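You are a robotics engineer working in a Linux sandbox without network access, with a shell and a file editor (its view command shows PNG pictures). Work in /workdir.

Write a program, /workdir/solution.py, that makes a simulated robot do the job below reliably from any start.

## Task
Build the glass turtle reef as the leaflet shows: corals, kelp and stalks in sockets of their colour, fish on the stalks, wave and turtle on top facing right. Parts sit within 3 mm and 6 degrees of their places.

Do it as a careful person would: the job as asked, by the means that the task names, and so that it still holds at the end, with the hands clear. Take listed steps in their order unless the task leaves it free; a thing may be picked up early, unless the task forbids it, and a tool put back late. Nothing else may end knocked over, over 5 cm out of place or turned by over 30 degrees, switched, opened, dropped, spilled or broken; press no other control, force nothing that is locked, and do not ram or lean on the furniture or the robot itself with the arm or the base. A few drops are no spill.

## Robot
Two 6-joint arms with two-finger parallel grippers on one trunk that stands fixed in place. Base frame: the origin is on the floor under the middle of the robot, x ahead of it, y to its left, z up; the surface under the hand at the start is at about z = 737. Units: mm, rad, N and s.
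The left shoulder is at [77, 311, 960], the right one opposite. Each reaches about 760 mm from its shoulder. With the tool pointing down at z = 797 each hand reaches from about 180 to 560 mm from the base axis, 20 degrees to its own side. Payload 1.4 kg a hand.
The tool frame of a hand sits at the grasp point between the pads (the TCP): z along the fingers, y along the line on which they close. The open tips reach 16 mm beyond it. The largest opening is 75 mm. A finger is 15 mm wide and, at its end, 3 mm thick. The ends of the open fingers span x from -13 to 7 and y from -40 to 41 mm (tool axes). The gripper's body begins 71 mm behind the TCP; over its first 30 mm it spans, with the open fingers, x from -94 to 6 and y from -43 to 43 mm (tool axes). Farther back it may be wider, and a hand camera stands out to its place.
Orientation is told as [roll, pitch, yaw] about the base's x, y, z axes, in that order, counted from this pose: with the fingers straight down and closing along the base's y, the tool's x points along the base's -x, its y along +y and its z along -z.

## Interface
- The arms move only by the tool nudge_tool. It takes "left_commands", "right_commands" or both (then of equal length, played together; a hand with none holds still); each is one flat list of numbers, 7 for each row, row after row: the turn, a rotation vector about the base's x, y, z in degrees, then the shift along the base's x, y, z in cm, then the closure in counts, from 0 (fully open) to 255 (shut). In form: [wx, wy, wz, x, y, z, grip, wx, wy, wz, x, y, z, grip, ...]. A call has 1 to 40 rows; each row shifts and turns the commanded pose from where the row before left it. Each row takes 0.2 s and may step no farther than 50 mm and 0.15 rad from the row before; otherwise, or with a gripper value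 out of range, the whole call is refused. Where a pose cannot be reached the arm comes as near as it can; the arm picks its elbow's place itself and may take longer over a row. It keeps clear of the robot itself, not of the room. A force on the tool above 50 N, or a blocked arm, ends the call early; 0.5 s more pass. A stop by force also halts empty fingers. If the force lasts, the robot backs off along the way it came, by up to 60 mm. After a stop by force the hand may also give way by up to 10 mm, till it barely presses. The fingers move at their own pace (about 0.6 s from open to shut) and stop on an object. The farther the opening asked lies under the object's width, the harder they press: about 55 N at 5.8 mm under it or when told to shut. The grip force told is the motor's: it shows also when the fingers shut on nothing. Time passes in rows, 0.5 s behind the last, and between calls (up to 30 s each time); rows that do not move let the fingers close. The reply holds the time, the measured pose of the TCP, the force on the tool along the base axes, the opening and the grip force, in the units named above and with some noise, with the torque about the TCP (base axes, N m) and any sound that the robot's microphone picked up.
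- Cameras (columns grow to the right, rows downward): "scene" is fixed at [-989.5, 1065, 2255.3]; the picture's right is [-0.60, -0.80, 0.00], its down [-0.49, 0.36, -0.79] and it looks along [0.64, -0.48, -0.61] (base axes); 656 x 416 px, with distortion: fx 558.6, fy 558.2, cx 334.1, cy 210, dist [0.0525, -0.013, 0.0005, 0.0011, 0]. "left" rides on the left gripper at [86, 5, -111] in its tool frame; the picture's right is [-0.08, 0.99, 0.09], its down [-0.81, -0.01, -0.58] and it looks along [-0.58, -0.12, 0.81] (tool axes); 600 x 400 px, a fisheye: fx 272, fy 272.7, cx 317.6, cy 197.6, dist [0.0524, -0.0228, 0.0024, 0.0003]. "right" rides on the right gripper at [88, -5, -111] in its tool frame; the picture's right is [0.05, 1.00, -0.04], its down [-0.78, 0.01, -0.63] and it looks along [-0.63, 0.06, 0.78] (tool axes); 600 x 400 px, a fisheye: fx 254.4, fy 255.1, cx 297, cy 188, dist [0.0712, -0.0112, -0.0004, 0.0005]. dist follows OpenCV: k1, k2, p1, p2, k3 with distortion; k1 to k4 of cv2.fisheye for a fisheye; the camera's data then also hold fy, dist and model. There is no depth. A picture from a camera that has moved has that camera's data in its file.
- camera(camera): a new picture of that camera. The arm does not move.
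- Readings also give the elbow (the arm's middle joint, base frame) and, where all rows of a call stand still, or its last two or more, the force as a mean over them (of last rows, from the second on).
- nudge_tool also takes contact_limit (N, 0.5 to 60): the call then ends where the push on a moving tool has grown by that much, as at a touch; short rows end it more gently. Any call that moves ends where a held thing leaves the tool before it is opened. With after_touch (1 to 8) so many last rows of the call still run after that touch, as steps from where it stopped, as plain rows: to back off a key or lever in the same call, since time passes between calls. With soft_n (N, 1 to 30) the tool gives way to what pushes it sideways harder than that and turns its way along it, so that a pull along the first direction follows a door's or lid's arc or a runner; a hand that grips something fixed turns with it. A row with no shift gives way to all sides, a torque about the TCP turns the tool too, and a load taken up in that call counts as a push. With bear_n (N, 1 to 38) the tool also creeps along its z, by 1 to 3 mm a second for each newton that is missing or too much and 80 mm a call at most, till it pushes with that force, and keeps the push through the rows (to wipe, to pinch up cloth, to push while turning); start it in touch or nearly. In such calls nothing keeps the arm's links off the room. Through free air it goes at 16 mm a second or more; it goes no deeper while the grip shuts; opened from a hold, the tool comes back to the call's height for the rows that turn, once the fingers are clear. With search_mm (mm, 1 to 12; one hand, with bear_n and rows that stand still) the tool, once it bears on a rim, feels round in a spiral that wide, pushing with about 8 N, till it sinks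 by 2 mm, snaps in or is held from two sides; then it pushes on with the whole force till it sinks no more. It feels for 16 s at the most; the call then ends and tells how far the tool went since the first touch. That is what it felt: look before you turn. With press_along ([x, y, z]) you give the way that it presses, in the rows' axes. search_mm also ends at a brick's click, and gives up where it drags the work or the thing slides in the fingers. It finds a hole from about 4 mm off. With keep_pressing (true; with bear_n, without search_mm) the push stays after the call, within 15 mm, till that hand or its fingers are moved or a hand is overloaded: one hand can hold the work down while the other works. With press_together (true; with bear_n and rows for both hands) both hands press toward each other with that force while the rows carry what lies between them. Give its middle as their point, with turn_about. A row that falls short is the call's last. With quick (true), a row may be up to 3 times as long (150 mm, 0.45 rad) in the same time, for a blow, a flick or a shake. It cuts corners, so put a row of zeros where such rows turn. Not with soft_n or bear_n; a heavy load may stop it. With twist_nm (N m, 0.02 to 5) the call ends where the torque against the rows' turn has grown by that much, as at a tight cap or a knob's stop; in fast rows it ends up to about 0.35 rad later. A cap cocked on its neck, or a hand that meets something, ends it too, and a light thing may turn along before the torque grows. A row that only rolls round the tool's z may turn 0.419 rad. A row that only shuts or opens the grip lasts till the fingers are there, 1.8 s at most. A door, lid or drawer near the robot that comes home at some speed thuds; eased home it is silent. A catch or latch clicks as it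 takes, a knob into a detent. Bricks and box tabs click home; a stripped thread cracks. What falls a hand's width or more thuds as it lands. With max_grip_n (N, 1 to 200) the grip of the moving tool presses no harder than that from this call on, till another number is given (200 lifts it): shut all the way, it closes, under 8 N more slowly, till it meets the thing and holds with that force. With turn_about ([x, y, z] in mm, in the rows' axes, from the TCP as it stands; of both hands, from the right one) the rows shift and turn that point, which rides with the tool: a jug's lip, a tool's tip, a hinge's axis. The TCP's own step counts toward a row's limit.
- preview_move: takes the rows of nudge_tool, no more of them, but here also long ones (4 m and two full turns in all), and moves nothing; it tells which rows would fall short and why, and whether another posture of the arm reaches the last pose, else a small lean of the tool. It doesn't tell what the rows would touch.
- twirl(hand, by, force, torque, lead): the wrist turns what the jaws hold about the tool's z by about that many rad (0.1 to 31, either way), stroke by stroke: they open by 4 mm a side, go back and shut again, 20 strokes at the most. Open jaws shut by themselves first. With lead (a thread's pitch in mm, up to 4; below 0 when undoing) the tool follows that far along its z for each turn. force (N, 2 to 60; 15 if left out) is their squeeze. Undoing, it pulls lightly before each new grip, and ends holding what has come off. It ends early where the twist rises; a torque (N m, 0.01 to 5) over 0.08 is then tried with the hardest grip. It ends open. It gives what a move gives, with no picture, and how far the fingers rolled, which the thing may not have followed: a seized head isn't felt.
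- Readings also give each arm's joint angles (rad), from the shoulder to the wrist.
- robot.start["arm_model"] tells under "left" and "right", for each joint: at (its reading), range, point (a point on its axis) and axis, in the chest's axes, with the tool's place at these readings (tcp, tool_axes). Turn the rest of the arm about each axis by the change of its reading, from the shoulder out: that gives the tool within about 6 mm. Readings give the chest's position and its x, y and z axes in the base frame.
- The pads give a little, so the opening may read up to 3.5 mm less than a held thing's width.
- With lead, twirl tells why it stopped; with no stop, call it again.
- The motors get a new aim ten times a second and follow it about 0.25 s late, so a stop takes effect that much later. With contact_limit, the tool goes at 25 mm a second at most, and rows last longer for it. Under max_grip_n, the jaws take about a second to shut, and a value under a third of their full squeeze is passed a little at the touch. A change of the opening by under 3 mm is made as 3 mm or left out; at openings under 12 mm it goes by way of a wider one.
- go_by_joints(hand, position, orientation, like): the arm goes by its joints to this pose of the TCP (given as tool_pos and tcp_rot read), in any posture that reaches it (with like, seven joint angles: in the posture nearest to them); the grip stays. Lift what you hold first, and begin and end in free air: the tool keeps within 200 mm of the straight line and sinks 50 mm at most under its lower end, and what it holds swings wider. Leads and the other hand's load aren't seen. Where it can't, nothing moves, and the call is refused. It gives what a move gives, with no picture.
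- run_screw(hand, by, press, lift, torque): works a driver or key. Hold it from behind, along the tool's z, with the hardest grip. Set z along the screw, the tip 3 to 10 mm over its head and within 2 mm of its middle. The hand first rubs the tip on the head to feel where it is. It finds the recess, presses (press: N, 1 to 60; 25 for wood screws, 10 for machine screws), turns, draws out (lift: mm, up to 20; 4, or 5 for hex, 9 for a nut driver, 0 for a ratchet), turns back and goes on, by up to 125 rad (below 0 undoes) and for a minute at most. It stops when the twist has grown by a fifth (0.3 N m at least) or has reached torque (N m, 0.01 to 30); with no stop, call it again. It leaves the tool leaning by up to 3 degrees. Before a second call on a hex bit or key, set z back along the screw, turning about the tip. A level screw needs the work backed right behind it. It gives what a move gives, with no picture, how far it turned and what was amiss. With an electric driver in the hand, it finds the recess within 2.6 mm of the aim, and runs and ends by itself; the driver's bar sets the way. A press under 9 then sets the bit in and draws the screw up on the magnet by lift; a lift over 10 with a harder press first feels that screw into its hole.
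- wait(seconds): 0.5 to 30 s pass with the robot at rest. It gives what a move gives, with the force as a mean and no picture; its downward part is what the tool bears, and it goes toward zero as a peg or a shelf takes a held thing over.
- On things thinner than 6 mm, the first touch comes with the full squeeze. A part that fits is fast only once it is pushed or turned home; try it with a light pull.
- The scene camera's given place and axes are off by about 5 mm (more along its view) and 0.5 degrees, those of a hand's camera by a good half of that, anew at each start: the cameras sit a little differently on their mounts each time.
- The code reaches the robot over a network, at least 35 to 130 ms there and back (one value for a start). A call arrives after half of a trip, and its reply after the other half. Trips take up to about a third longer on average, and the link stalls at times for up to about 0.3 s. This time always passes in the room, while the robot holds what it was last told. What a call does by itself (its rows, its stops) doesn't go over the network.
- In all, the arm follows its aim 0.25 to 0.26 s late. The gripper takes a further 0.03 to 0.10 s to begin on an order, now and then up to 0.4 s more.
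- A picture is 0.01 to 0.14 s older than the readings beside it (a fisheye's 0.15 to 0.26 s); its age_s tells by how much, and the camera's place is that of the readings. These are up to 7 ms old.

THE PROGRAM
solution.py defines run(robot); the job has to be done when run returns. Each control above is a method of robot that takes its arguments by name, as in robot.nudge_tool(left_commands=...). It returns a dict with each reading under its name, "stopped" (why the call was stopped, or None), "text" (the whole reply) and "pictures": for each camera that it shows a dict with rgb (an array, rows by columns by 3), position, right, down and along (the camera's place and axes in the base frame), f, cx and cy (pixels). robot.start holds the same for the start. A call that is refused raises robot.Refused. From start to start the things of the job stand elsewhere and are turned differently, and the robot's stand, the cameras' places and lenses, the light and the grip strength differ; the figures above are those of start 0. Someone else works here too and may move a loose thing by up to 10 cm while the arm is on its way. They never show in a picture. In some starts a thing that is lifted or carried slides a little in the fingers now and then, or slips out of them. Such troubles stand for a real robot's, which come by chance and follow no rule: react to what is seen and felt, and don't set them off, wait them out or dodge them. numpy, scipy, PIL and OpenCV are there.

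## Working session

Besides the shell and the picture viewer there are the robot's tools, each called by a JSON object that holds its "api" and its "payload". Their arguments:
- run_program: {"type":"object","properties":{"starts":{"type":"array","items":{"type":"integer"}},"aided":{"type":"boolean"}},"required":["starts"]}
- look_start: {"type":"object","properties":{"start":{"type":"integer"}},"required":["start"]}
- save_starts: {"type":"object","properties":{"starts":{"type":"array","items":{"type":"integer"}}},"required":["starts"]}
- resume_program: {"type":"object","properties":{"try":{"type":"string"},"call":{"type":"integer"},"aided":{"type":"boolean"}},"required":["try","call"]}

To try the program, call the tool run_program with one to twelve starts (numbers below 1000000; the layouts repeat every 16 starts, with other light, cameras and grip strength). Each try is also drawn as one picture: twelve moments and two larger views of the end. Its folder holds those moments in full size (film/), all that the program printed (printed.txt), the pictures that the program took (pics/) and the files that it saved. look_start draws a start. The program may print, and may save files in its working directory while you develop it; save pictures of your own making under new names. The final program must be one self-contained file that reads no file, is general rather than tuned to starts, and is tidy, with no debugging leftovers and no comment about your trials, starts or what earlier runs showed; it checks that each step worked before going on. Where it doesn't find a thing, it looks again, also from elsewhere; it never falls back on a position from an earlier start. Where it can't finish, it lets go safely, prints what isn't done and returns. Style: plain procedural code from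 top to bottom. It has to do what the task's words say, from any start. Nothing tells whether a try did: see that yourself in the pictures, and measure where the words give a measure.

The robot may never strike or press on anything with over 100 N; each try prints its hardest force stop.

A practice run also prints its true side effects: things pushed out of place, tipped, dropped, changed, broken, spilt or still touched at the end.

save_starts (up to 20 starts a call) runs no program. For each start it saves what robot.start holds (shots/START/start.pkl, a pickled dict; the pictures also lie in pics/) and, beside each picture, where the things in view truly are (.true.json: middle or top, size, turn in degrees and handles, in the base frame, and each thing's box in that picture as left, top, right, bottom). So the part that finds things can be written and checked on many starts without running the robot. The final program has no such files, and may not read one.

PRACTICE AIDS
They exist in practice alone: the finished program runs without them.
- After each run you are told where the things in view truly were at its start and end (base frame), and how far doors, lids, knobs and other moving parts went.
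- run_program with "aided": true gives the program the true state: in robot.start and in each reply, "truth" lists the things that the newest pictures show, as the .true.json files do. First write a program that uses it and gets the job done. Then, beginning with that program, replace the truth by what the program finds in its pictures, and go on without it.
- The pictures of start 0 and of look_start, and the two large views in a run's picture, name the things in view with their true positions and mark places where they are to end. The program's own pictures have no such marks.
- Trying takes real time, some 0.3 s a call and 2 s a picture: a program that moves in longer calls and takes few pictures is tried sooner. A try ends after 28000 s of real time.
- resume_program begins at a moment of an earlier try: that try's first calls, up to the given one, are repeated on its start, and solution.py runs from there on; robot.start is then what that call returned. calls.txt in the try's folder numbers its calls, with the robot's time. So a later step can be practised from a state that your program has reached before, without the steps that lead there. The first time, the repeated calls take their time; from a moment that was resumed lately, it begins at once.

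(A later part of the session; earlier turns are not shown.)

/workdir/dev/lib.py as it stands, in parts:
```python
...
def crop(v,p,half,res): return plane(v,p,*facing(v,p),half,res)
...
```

```bash
cd /workdir; tail -150 solution.py
```

```text
SETBACKS = 6
MOST_SHIFT, MOST_TURN = 3.0, np.radians(6)
MOST_LEAN = 2.2  # a stalk that leans farther toward its fish's tail creeps over


def entry_of(step):
    """Where the foot of this step's part enters."""
    return pose(STEPS[step][1][:3, :3], STEPS[step][1][:3, 3] * size())


def steps_left():
    return [step for step in range(len(STEPS)) if all(thing["goal"] != step for thing in JOB["things"])]


def misfit(thing, entry):
    """How far a thing is from sitting in this entry, in tolerances."""
    if thing["pose"] is None or thing["hand"]:
        return np.inf
    miss = difference(thing["pose"], sunk(thing, entry))
    angle = np.arccos(min(thing["pose"][2, 2], 1)) if thing["kind"] in PEGS else np.linalg.norm(miss[:3])
    lean = -miss[3:] @ entry[:3, 0] if on_stalk(thing) else 0
    return max(np.linalg.norm(miss[3:]) / MOST_SHIFT, angle / MOST_TURN, lean / MOST_LEAN)


def only_tipped(thing, entry):
    """True for a fish that sits on its stalk and faces the right way."""
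    return misfit(thing, entry) < 3.2 and on_stalk(thing) and abs(difference(thing["pose"], entry)[2]) < 0.065


def make_move(thing, entry, move):
    """Makes the next move of a plan, and notes the tool's pose if it fails, so that the next plan tries another."""
    hand = move.get("hand", thing["hand"])
    tool = move.get("place", thing["pose"]) @ (move["grip"] if "grip" in move else inverse(thing["seat"]))
    if "place" in move:
        done = pass_over(thing, move) if "grip" in move else put(hand, thing, move["place"])
    elif on_stalk(thing) and misfit(thing, entry) < 3.2:
        done = take(hand, thing, move["grip"], move["width"])
        if done:
            views = measure_held(hand, thing, middle_of(thing))
            done = stand_upright(hand, thing, sunk(thing, entry), [view["hand"] for view in views] or [hand])
    else:
        done = take(hand, thing, move["grip"], move["width"]) and lift(hand, thing)
    if not done:
        thing["misses"] += 1
        JOB["failures"].append((hand, tool))


def bring(things, entry, may_clear=True):
    """Works till one of these like things is seen to sit in the entry. Gives that thing, or None."""
    before = steps_left()
    for attempt in range(24):
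        if not find_lost() or steps_left() != before:
            break
        best = min(things, key=lambda thing: misfit(thing, entry))
        if misfit(best, entry) < min(0.72 + 0.025 * attempt, 1):
            return best
        if only_tipped(best, entry) and attempt % 5 < 4 and rock_upright(best, sunk(best, entry)):
            continue
        begun = [thing for thing in things if thing["hand"] or np.linalg.norm((thing["pose"] - entry)[:3, 3]) < 20]
        choice = begun or things
        cost, move, thing = min((next_move(thing, entry) + (thing,) for thing in choice), key=lambda plan: plan[0])
        if thing["vague"] and not thing["hand"]:
            inspect(thing)
        elif np.isfinite(cost) and not (thing["hand"] and thing["misses"] > 5):
            make_move(thing, entry, move)
        elif thing["hand"]:
            set_down(thing["hand"], entry)
        elif not (may_clear and clear_round(thing, entry)):
            move = move or odd_move(thing)
            if move:
                make_move(thing, entry, move)
            elif attempt < 4:
                inspect(choice[attempt % len(choice)])
            else:
                break
    return None


def clear_round(thing, entry):
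    """Brings a loose part, or the turtle, to a stand if it keeps the hands from this thing. True if that worked."""
    loose = [other for other in known_things(thing) if other["goal"] is None or other["kind"] == "turtle"]
    for other in sorted(loose, key=lambda other: np.linalg.norm(middle_of(other) - middle_of(thing)))[:3]:
        where = other["pose"]
        for stand in sorted(stands_for(other), key=lambda stand: -np.linalg.norm(stand[:3, 3] - middle_of(thing)))[:2]:
            other["pose"] = sunk(other, stand)
            helps = np.isfinite(next_move(thing, entry)[0])
            other["pose"] = where
            if helps and np.isfinite(next_move(other, stand)[0]):
                other["goal"] = None
                return bring([other], stand, False) is not None
    return False


def build_in(step):
    """Does one step of the leaflet. True if its part then sits in its place."""
    for hand in HANDS:
        if ARM[hand]["held"] and ARM[hand]["held"]["kind"] != STEPS[step][0]:
            set_down(hand)
    spare = [thing for thing in JOB["things"] if thing["kind"] == STEPS[step][0] and thing["goal"] is None]
    thing = bring(spare, entry_of(step))
    if thing:
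        thing["goal"] = step
    return thing is not None


def check_reef():
    """Looks at the reef from all round; a part that no longer sits in its place counts as not built in.

    A fish or a turtle in its place vouches for the stalk or the wave under it.
    """
    views, vouched = [], []
    for hand, side in zip(HANDS, (1, -1)):
        park(other_hand(hand))
        views += look_at(hand, (-20, 20 * side, 90), 200, slope=0.7)
        for fish in filter(on_stalk, known_things()):
            if fish["pose"][1, 3] * side > -20:
                views += look_at(hand, middle_of(fish), 170, views[-1:], fish, 0.6)
    for thing in known_things()[::-1]:
        step = thing["goal"]
        if views and step not in vouched and confirm(thing, views) and misfit(thing, entry_of(step)) > 0.8:
            inspect(thing)
            thing["goal"] = step if misfit(thing, entry_of(step)) < 1 else None
        bearer = bearer_at(entry_of(step), thing)
        if bearer and thing["goal"] is not None:
            vouched.append(bearer["goal"])
    return not steps_left()


def run(robot):
    begin(robot)
    try:
        views = find_board()
        if not views:
            print("Not done: the kit's board was not found.")
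            return
        views = look_round(views)
        learn_colours(views)
        find_things(views)
        for _ in range(SETBACKS):
            while steps_left() and build_in(steps_left()[0]):
                pass
            if not steps_left() and check_reef():
                break
        for hand in HANDS:
            set_down(hand)
            park(hand)
    except robot.Refused as refusal:
        print("The robot refused a move:", refusal)
    missing = [STEPS[step][0] for step in steps_left()]
    print("Not done, or not seen in place: " + ", ".join(missing) if missing else "The reef is built.")
```

```bash
cd /workdir; cat > tmp/mont41.py <<'E'
import glob,os,re
from PIL import Image, ImageDraw
runs=sorted(glob.glob('runs/041_start*'))
for k in range(0,len(runs),4):
    rs=runs[k:k+4]
    M=Image.new('RGB',(4*480,len(rs)*360))
    for i,d in enumerate(rs):
        ps=sorted(glob.glob(d+'/pics/*.png'),key=lambda p:int(os.path.basename(p).split('_')[0]))
        last=sorted(glob.glob(d+'/film/*.png'))[-1]
        im=Image.open(last).convert('RGB').crop((200,95,440,275)).resize((480,360),Image.LANCZOS)
        ImageDraw.Draw(im).text((4,4),d[-3:],fill='yellow')
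        M.paste(im,(0,i*360))
        for j,p in enumerate(ps[-3:]):
            im=Image.open(p).convert('RGB').crop((140,50,460,290)).resize((480,360),Image.LANCZOS)
            ImageDraw.Draw(im).text((4,4),os.path.basename(p),fill='yellow')
            M.paste(im,((j+1)*480,i*360))
    M.save(f'tmp/end41_{k//4}.png')
E
python3 tmp/mont41.py; ls tmp/end41*
```

```text
tmp/end41_0.png
tmp/end41_1.png
tmp/end41_2.png
```

View /workdir/tmp/end41_0.png

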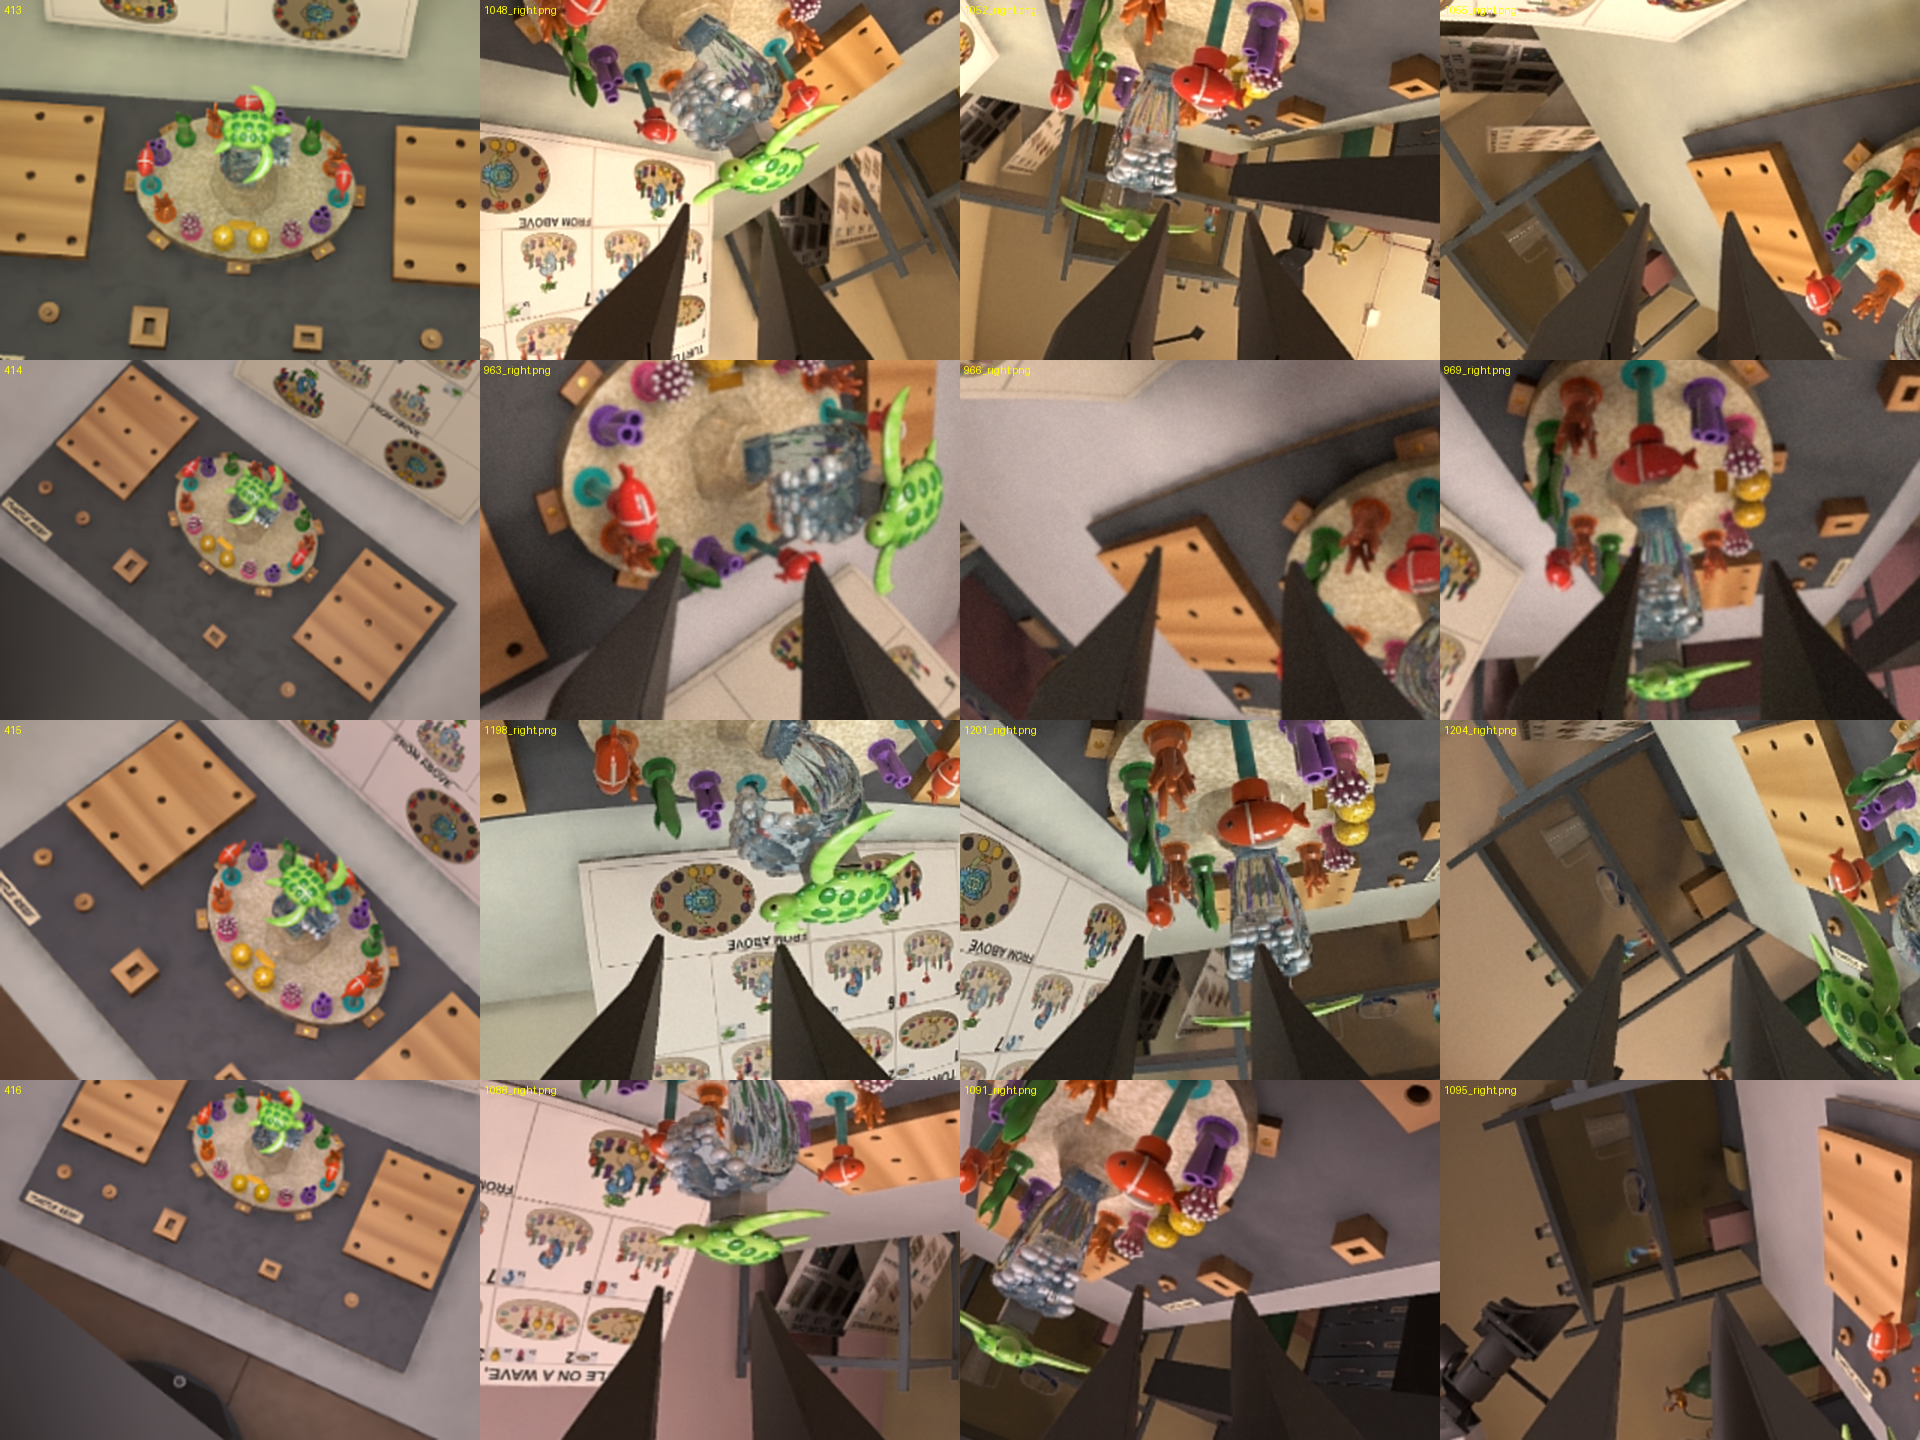

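View /workdir/tmp/end41_1.png

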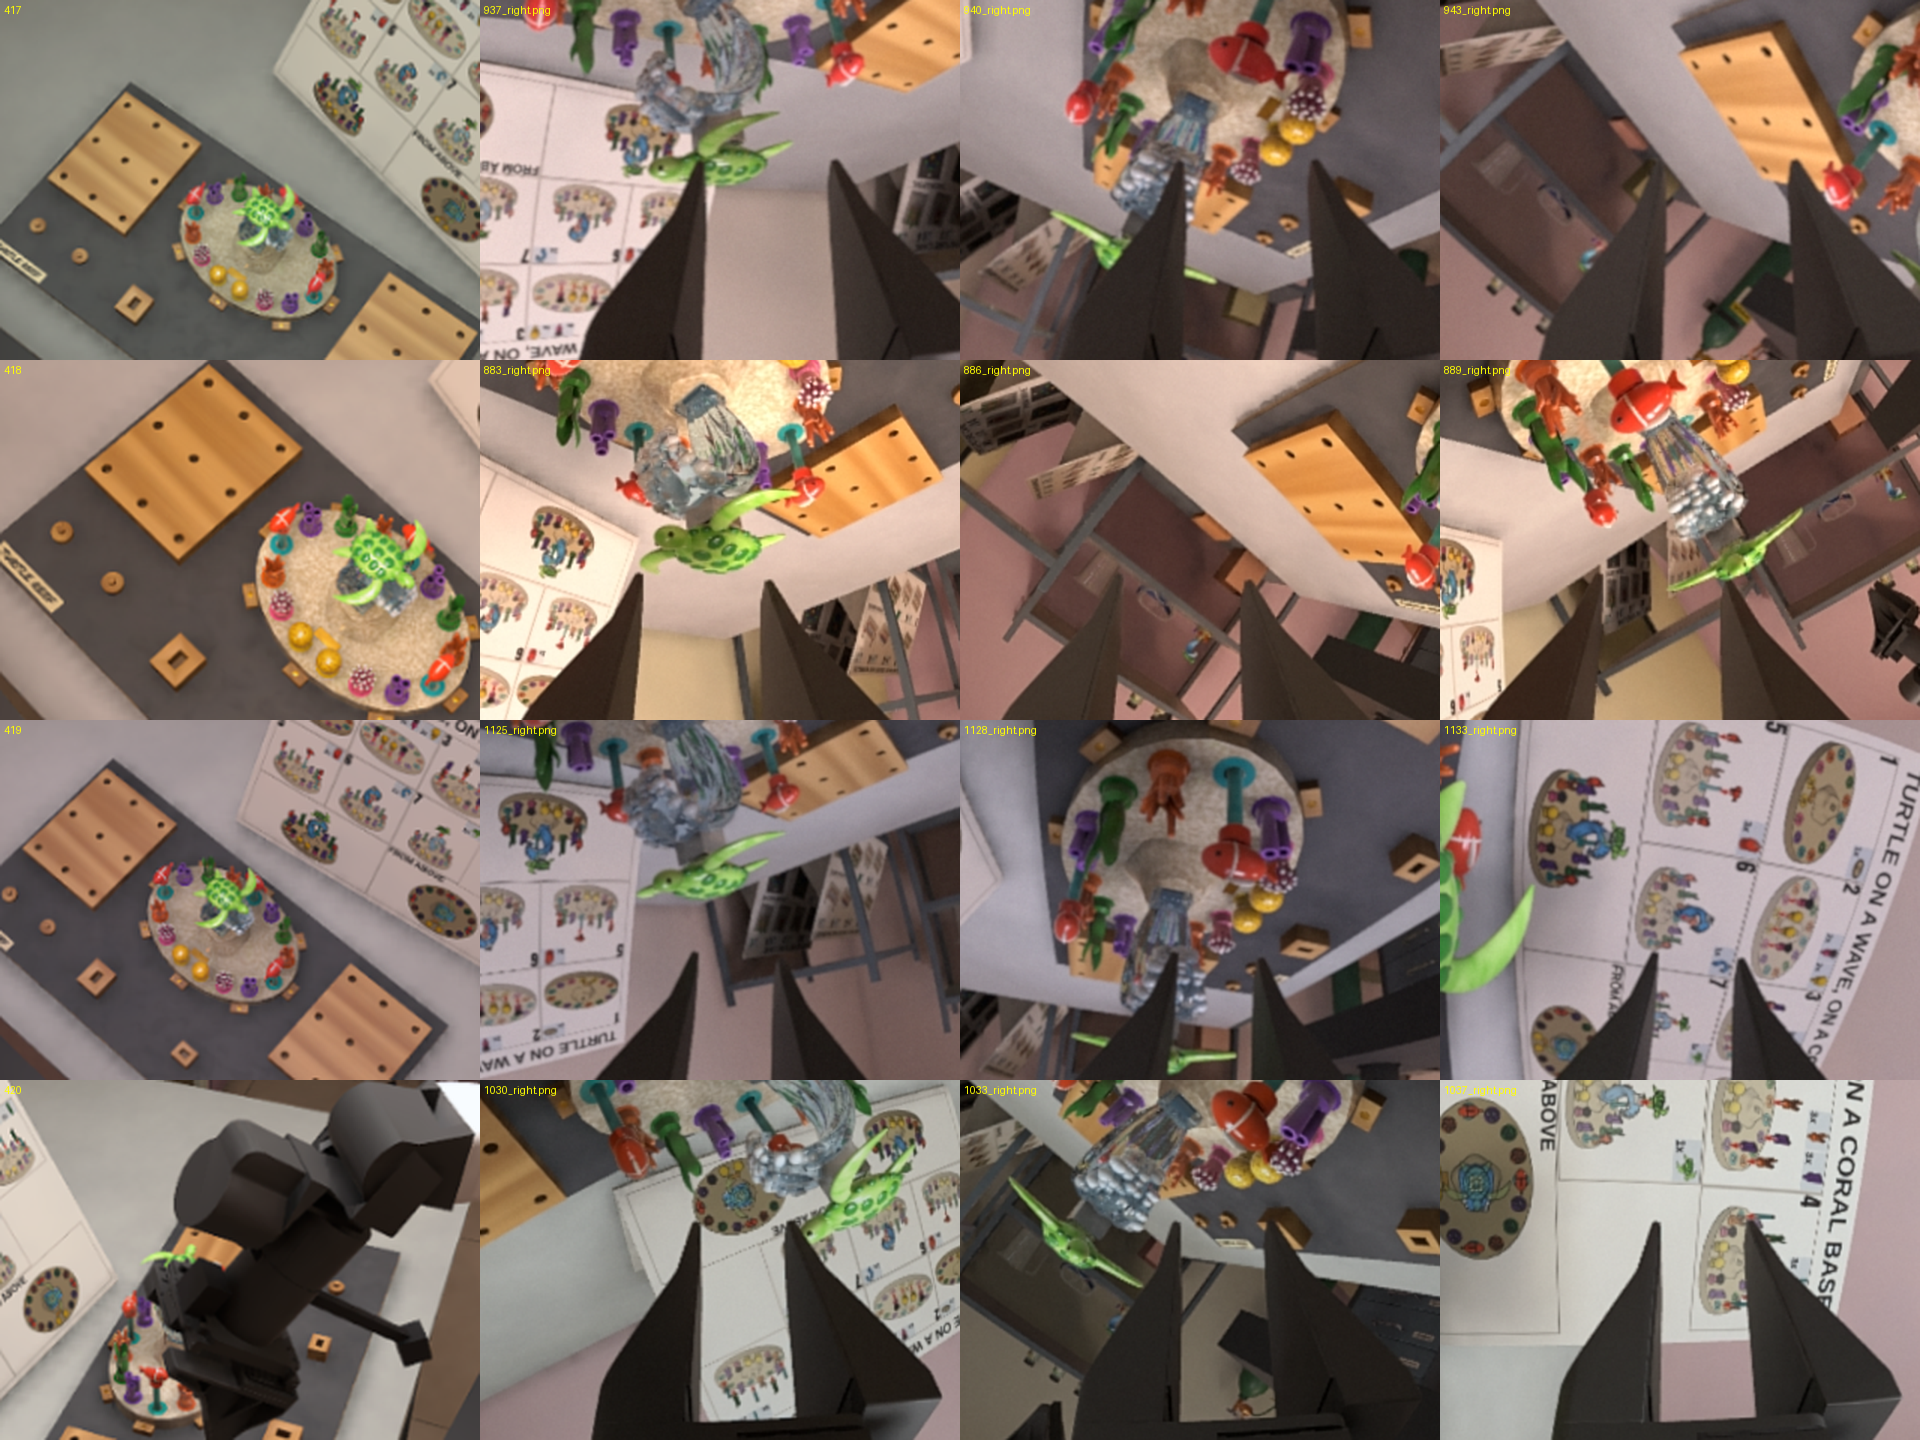

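View /workdir/tmp/end41_2.png

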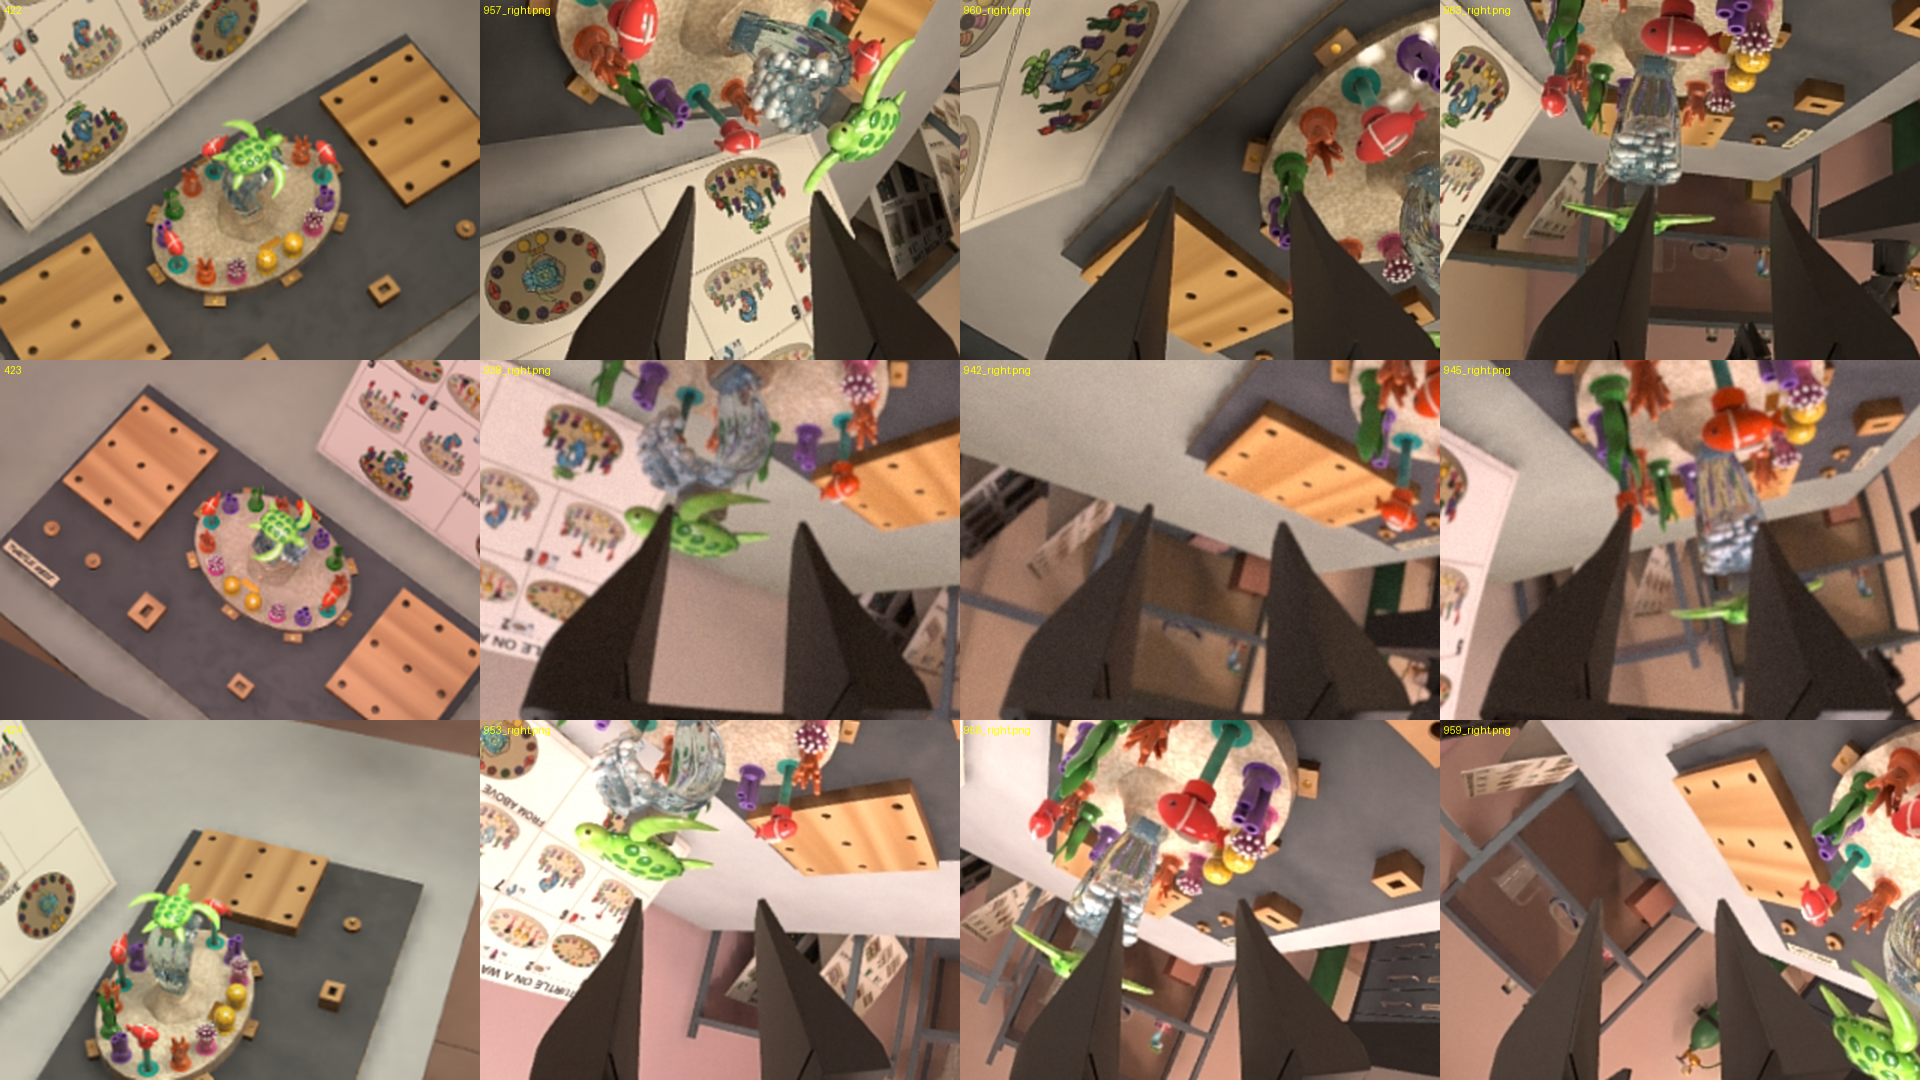

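```bash
cd /workdir; ls runs/041_start420/film; tail -4 runs/041_start420/calls.txt
```

```text
00_0s.png
01_45s.png
02_116s.png
03_181s.png
04_269s.png
05_420s.png
06_579s.png
07_889s.png
08_1046s.png
09_1236s.png
10_1534s.png
11_1784s.png
979 1773.8 s nudge_tool
980 1774.0 s preview_move
981 1782.6 s nudge_tool
982 1784.1 s nudge_tool
```

View /workdir/runs/041_start420/film.png

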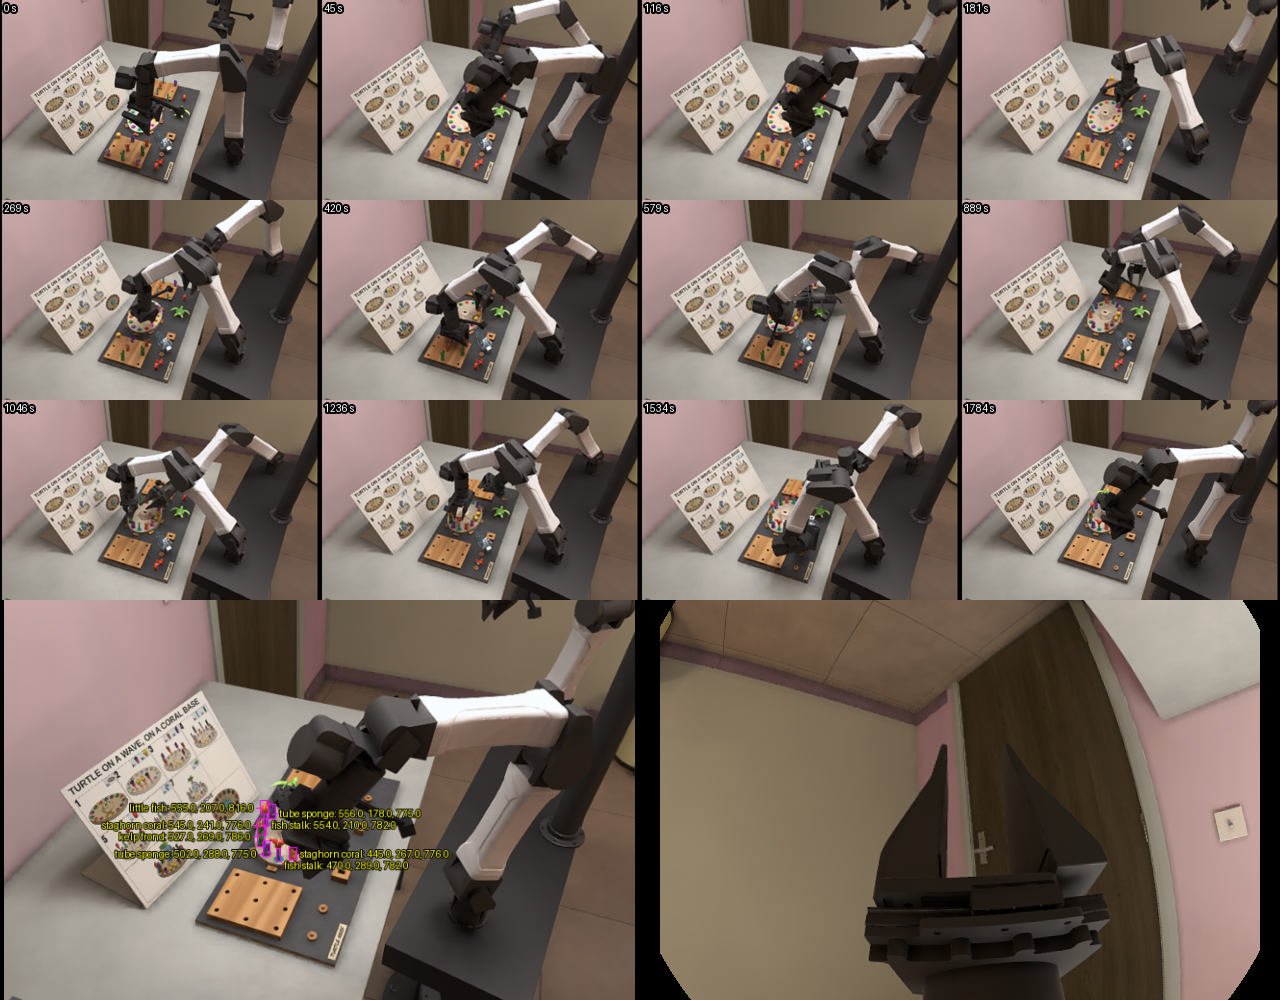

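```bash
cd /workdir; cmp solution.py tmp/final_041.py && cmp solution.py runs/041_start420/solution.py && echo "solution.py is the one that ran"; grep -n -A16 "^def park" solution.py; grep -n "PARK" solution.py; python3 - <<'E'
from PIL import Image
a=[Image.open('runs/041_start420/film/'+f).convert('RGB') for f in ('02_116s.png','11_1784s.png')]
b=[Image.open('runs/041_start420/pics/'+f).convert('RGB') for f in ('1030_right.png','1033_right.png')]
M=Image.new('RGB',(1280,800))
for i in range(2):
    M.paste(a[i],(640*i,0)); M.paste(b[i],(640*i,400))
M.save('tmp/end420.png')
E
```

```text
solution.py is the one that ran
1395:def park(hand, may_ask=True):
1396-    """Takes an arm to its own side, after the other arm if that lies across its way."""
1397-    goal = np.array([0.7 if hand == "left" else -0.7, -0.2, 1.7, 1.1, 0, 0])
1398-    return travel(hand, goal, 0, False) or may_ask and park(other_hand(hand), False) and park(hand, False)
1399-
1400-
1401-def viewpoints(hand, spot, distance, earlier, thing, slope):
1402-    """Joint readings from which the hand's camera sees a spot well, from another side than the earlier views."""
1403-    random, count, seat = JOB["random"], 40000, camera_seat(hand)
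1404-    toward = apply(inverse(board_from_base(hand)), spot) - ARM_FOOT[hand]
1405-    q = random.uniform((-0.9, 0, 1.5, -0.1, -1.4, -1.95), (0.9, 0, 1.5, 2.2, 1.4, 1.95), (count, 6))
1406-    q[:, 0] += np.arctan2(toward[1], toward[0])
1407-    tools, sight = true_pose(hand, q), open_sight(hand, ARM[hand]["lens"])
1408-    border = cv2.distanceTransform(np.pad(sight, 1), cv2.DIST_L2, 3)[1:-1, 1:-1]
1409-    aims = random.choice(ARM[hand]["rays"][border > (90 if thing and thing["kind"] == "wave" else 55)], count)
1410-    sights = (tools[:, :3, :3] @ seat[:3, :3] @ aims[..., None])[..., 0]
1411-    ranges = distance * (1 + 1.8 * random.random(count) ** 2)
```

View /workdir/tmp/end420.png

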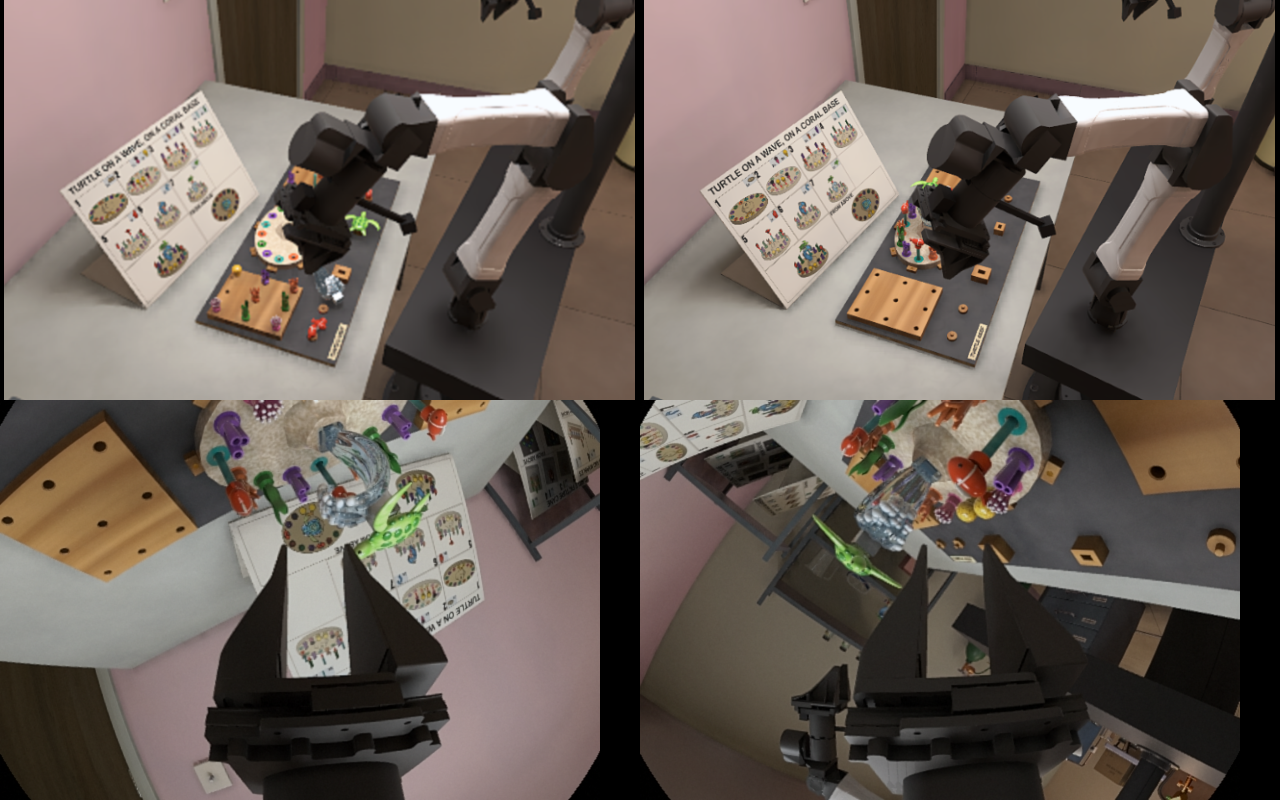

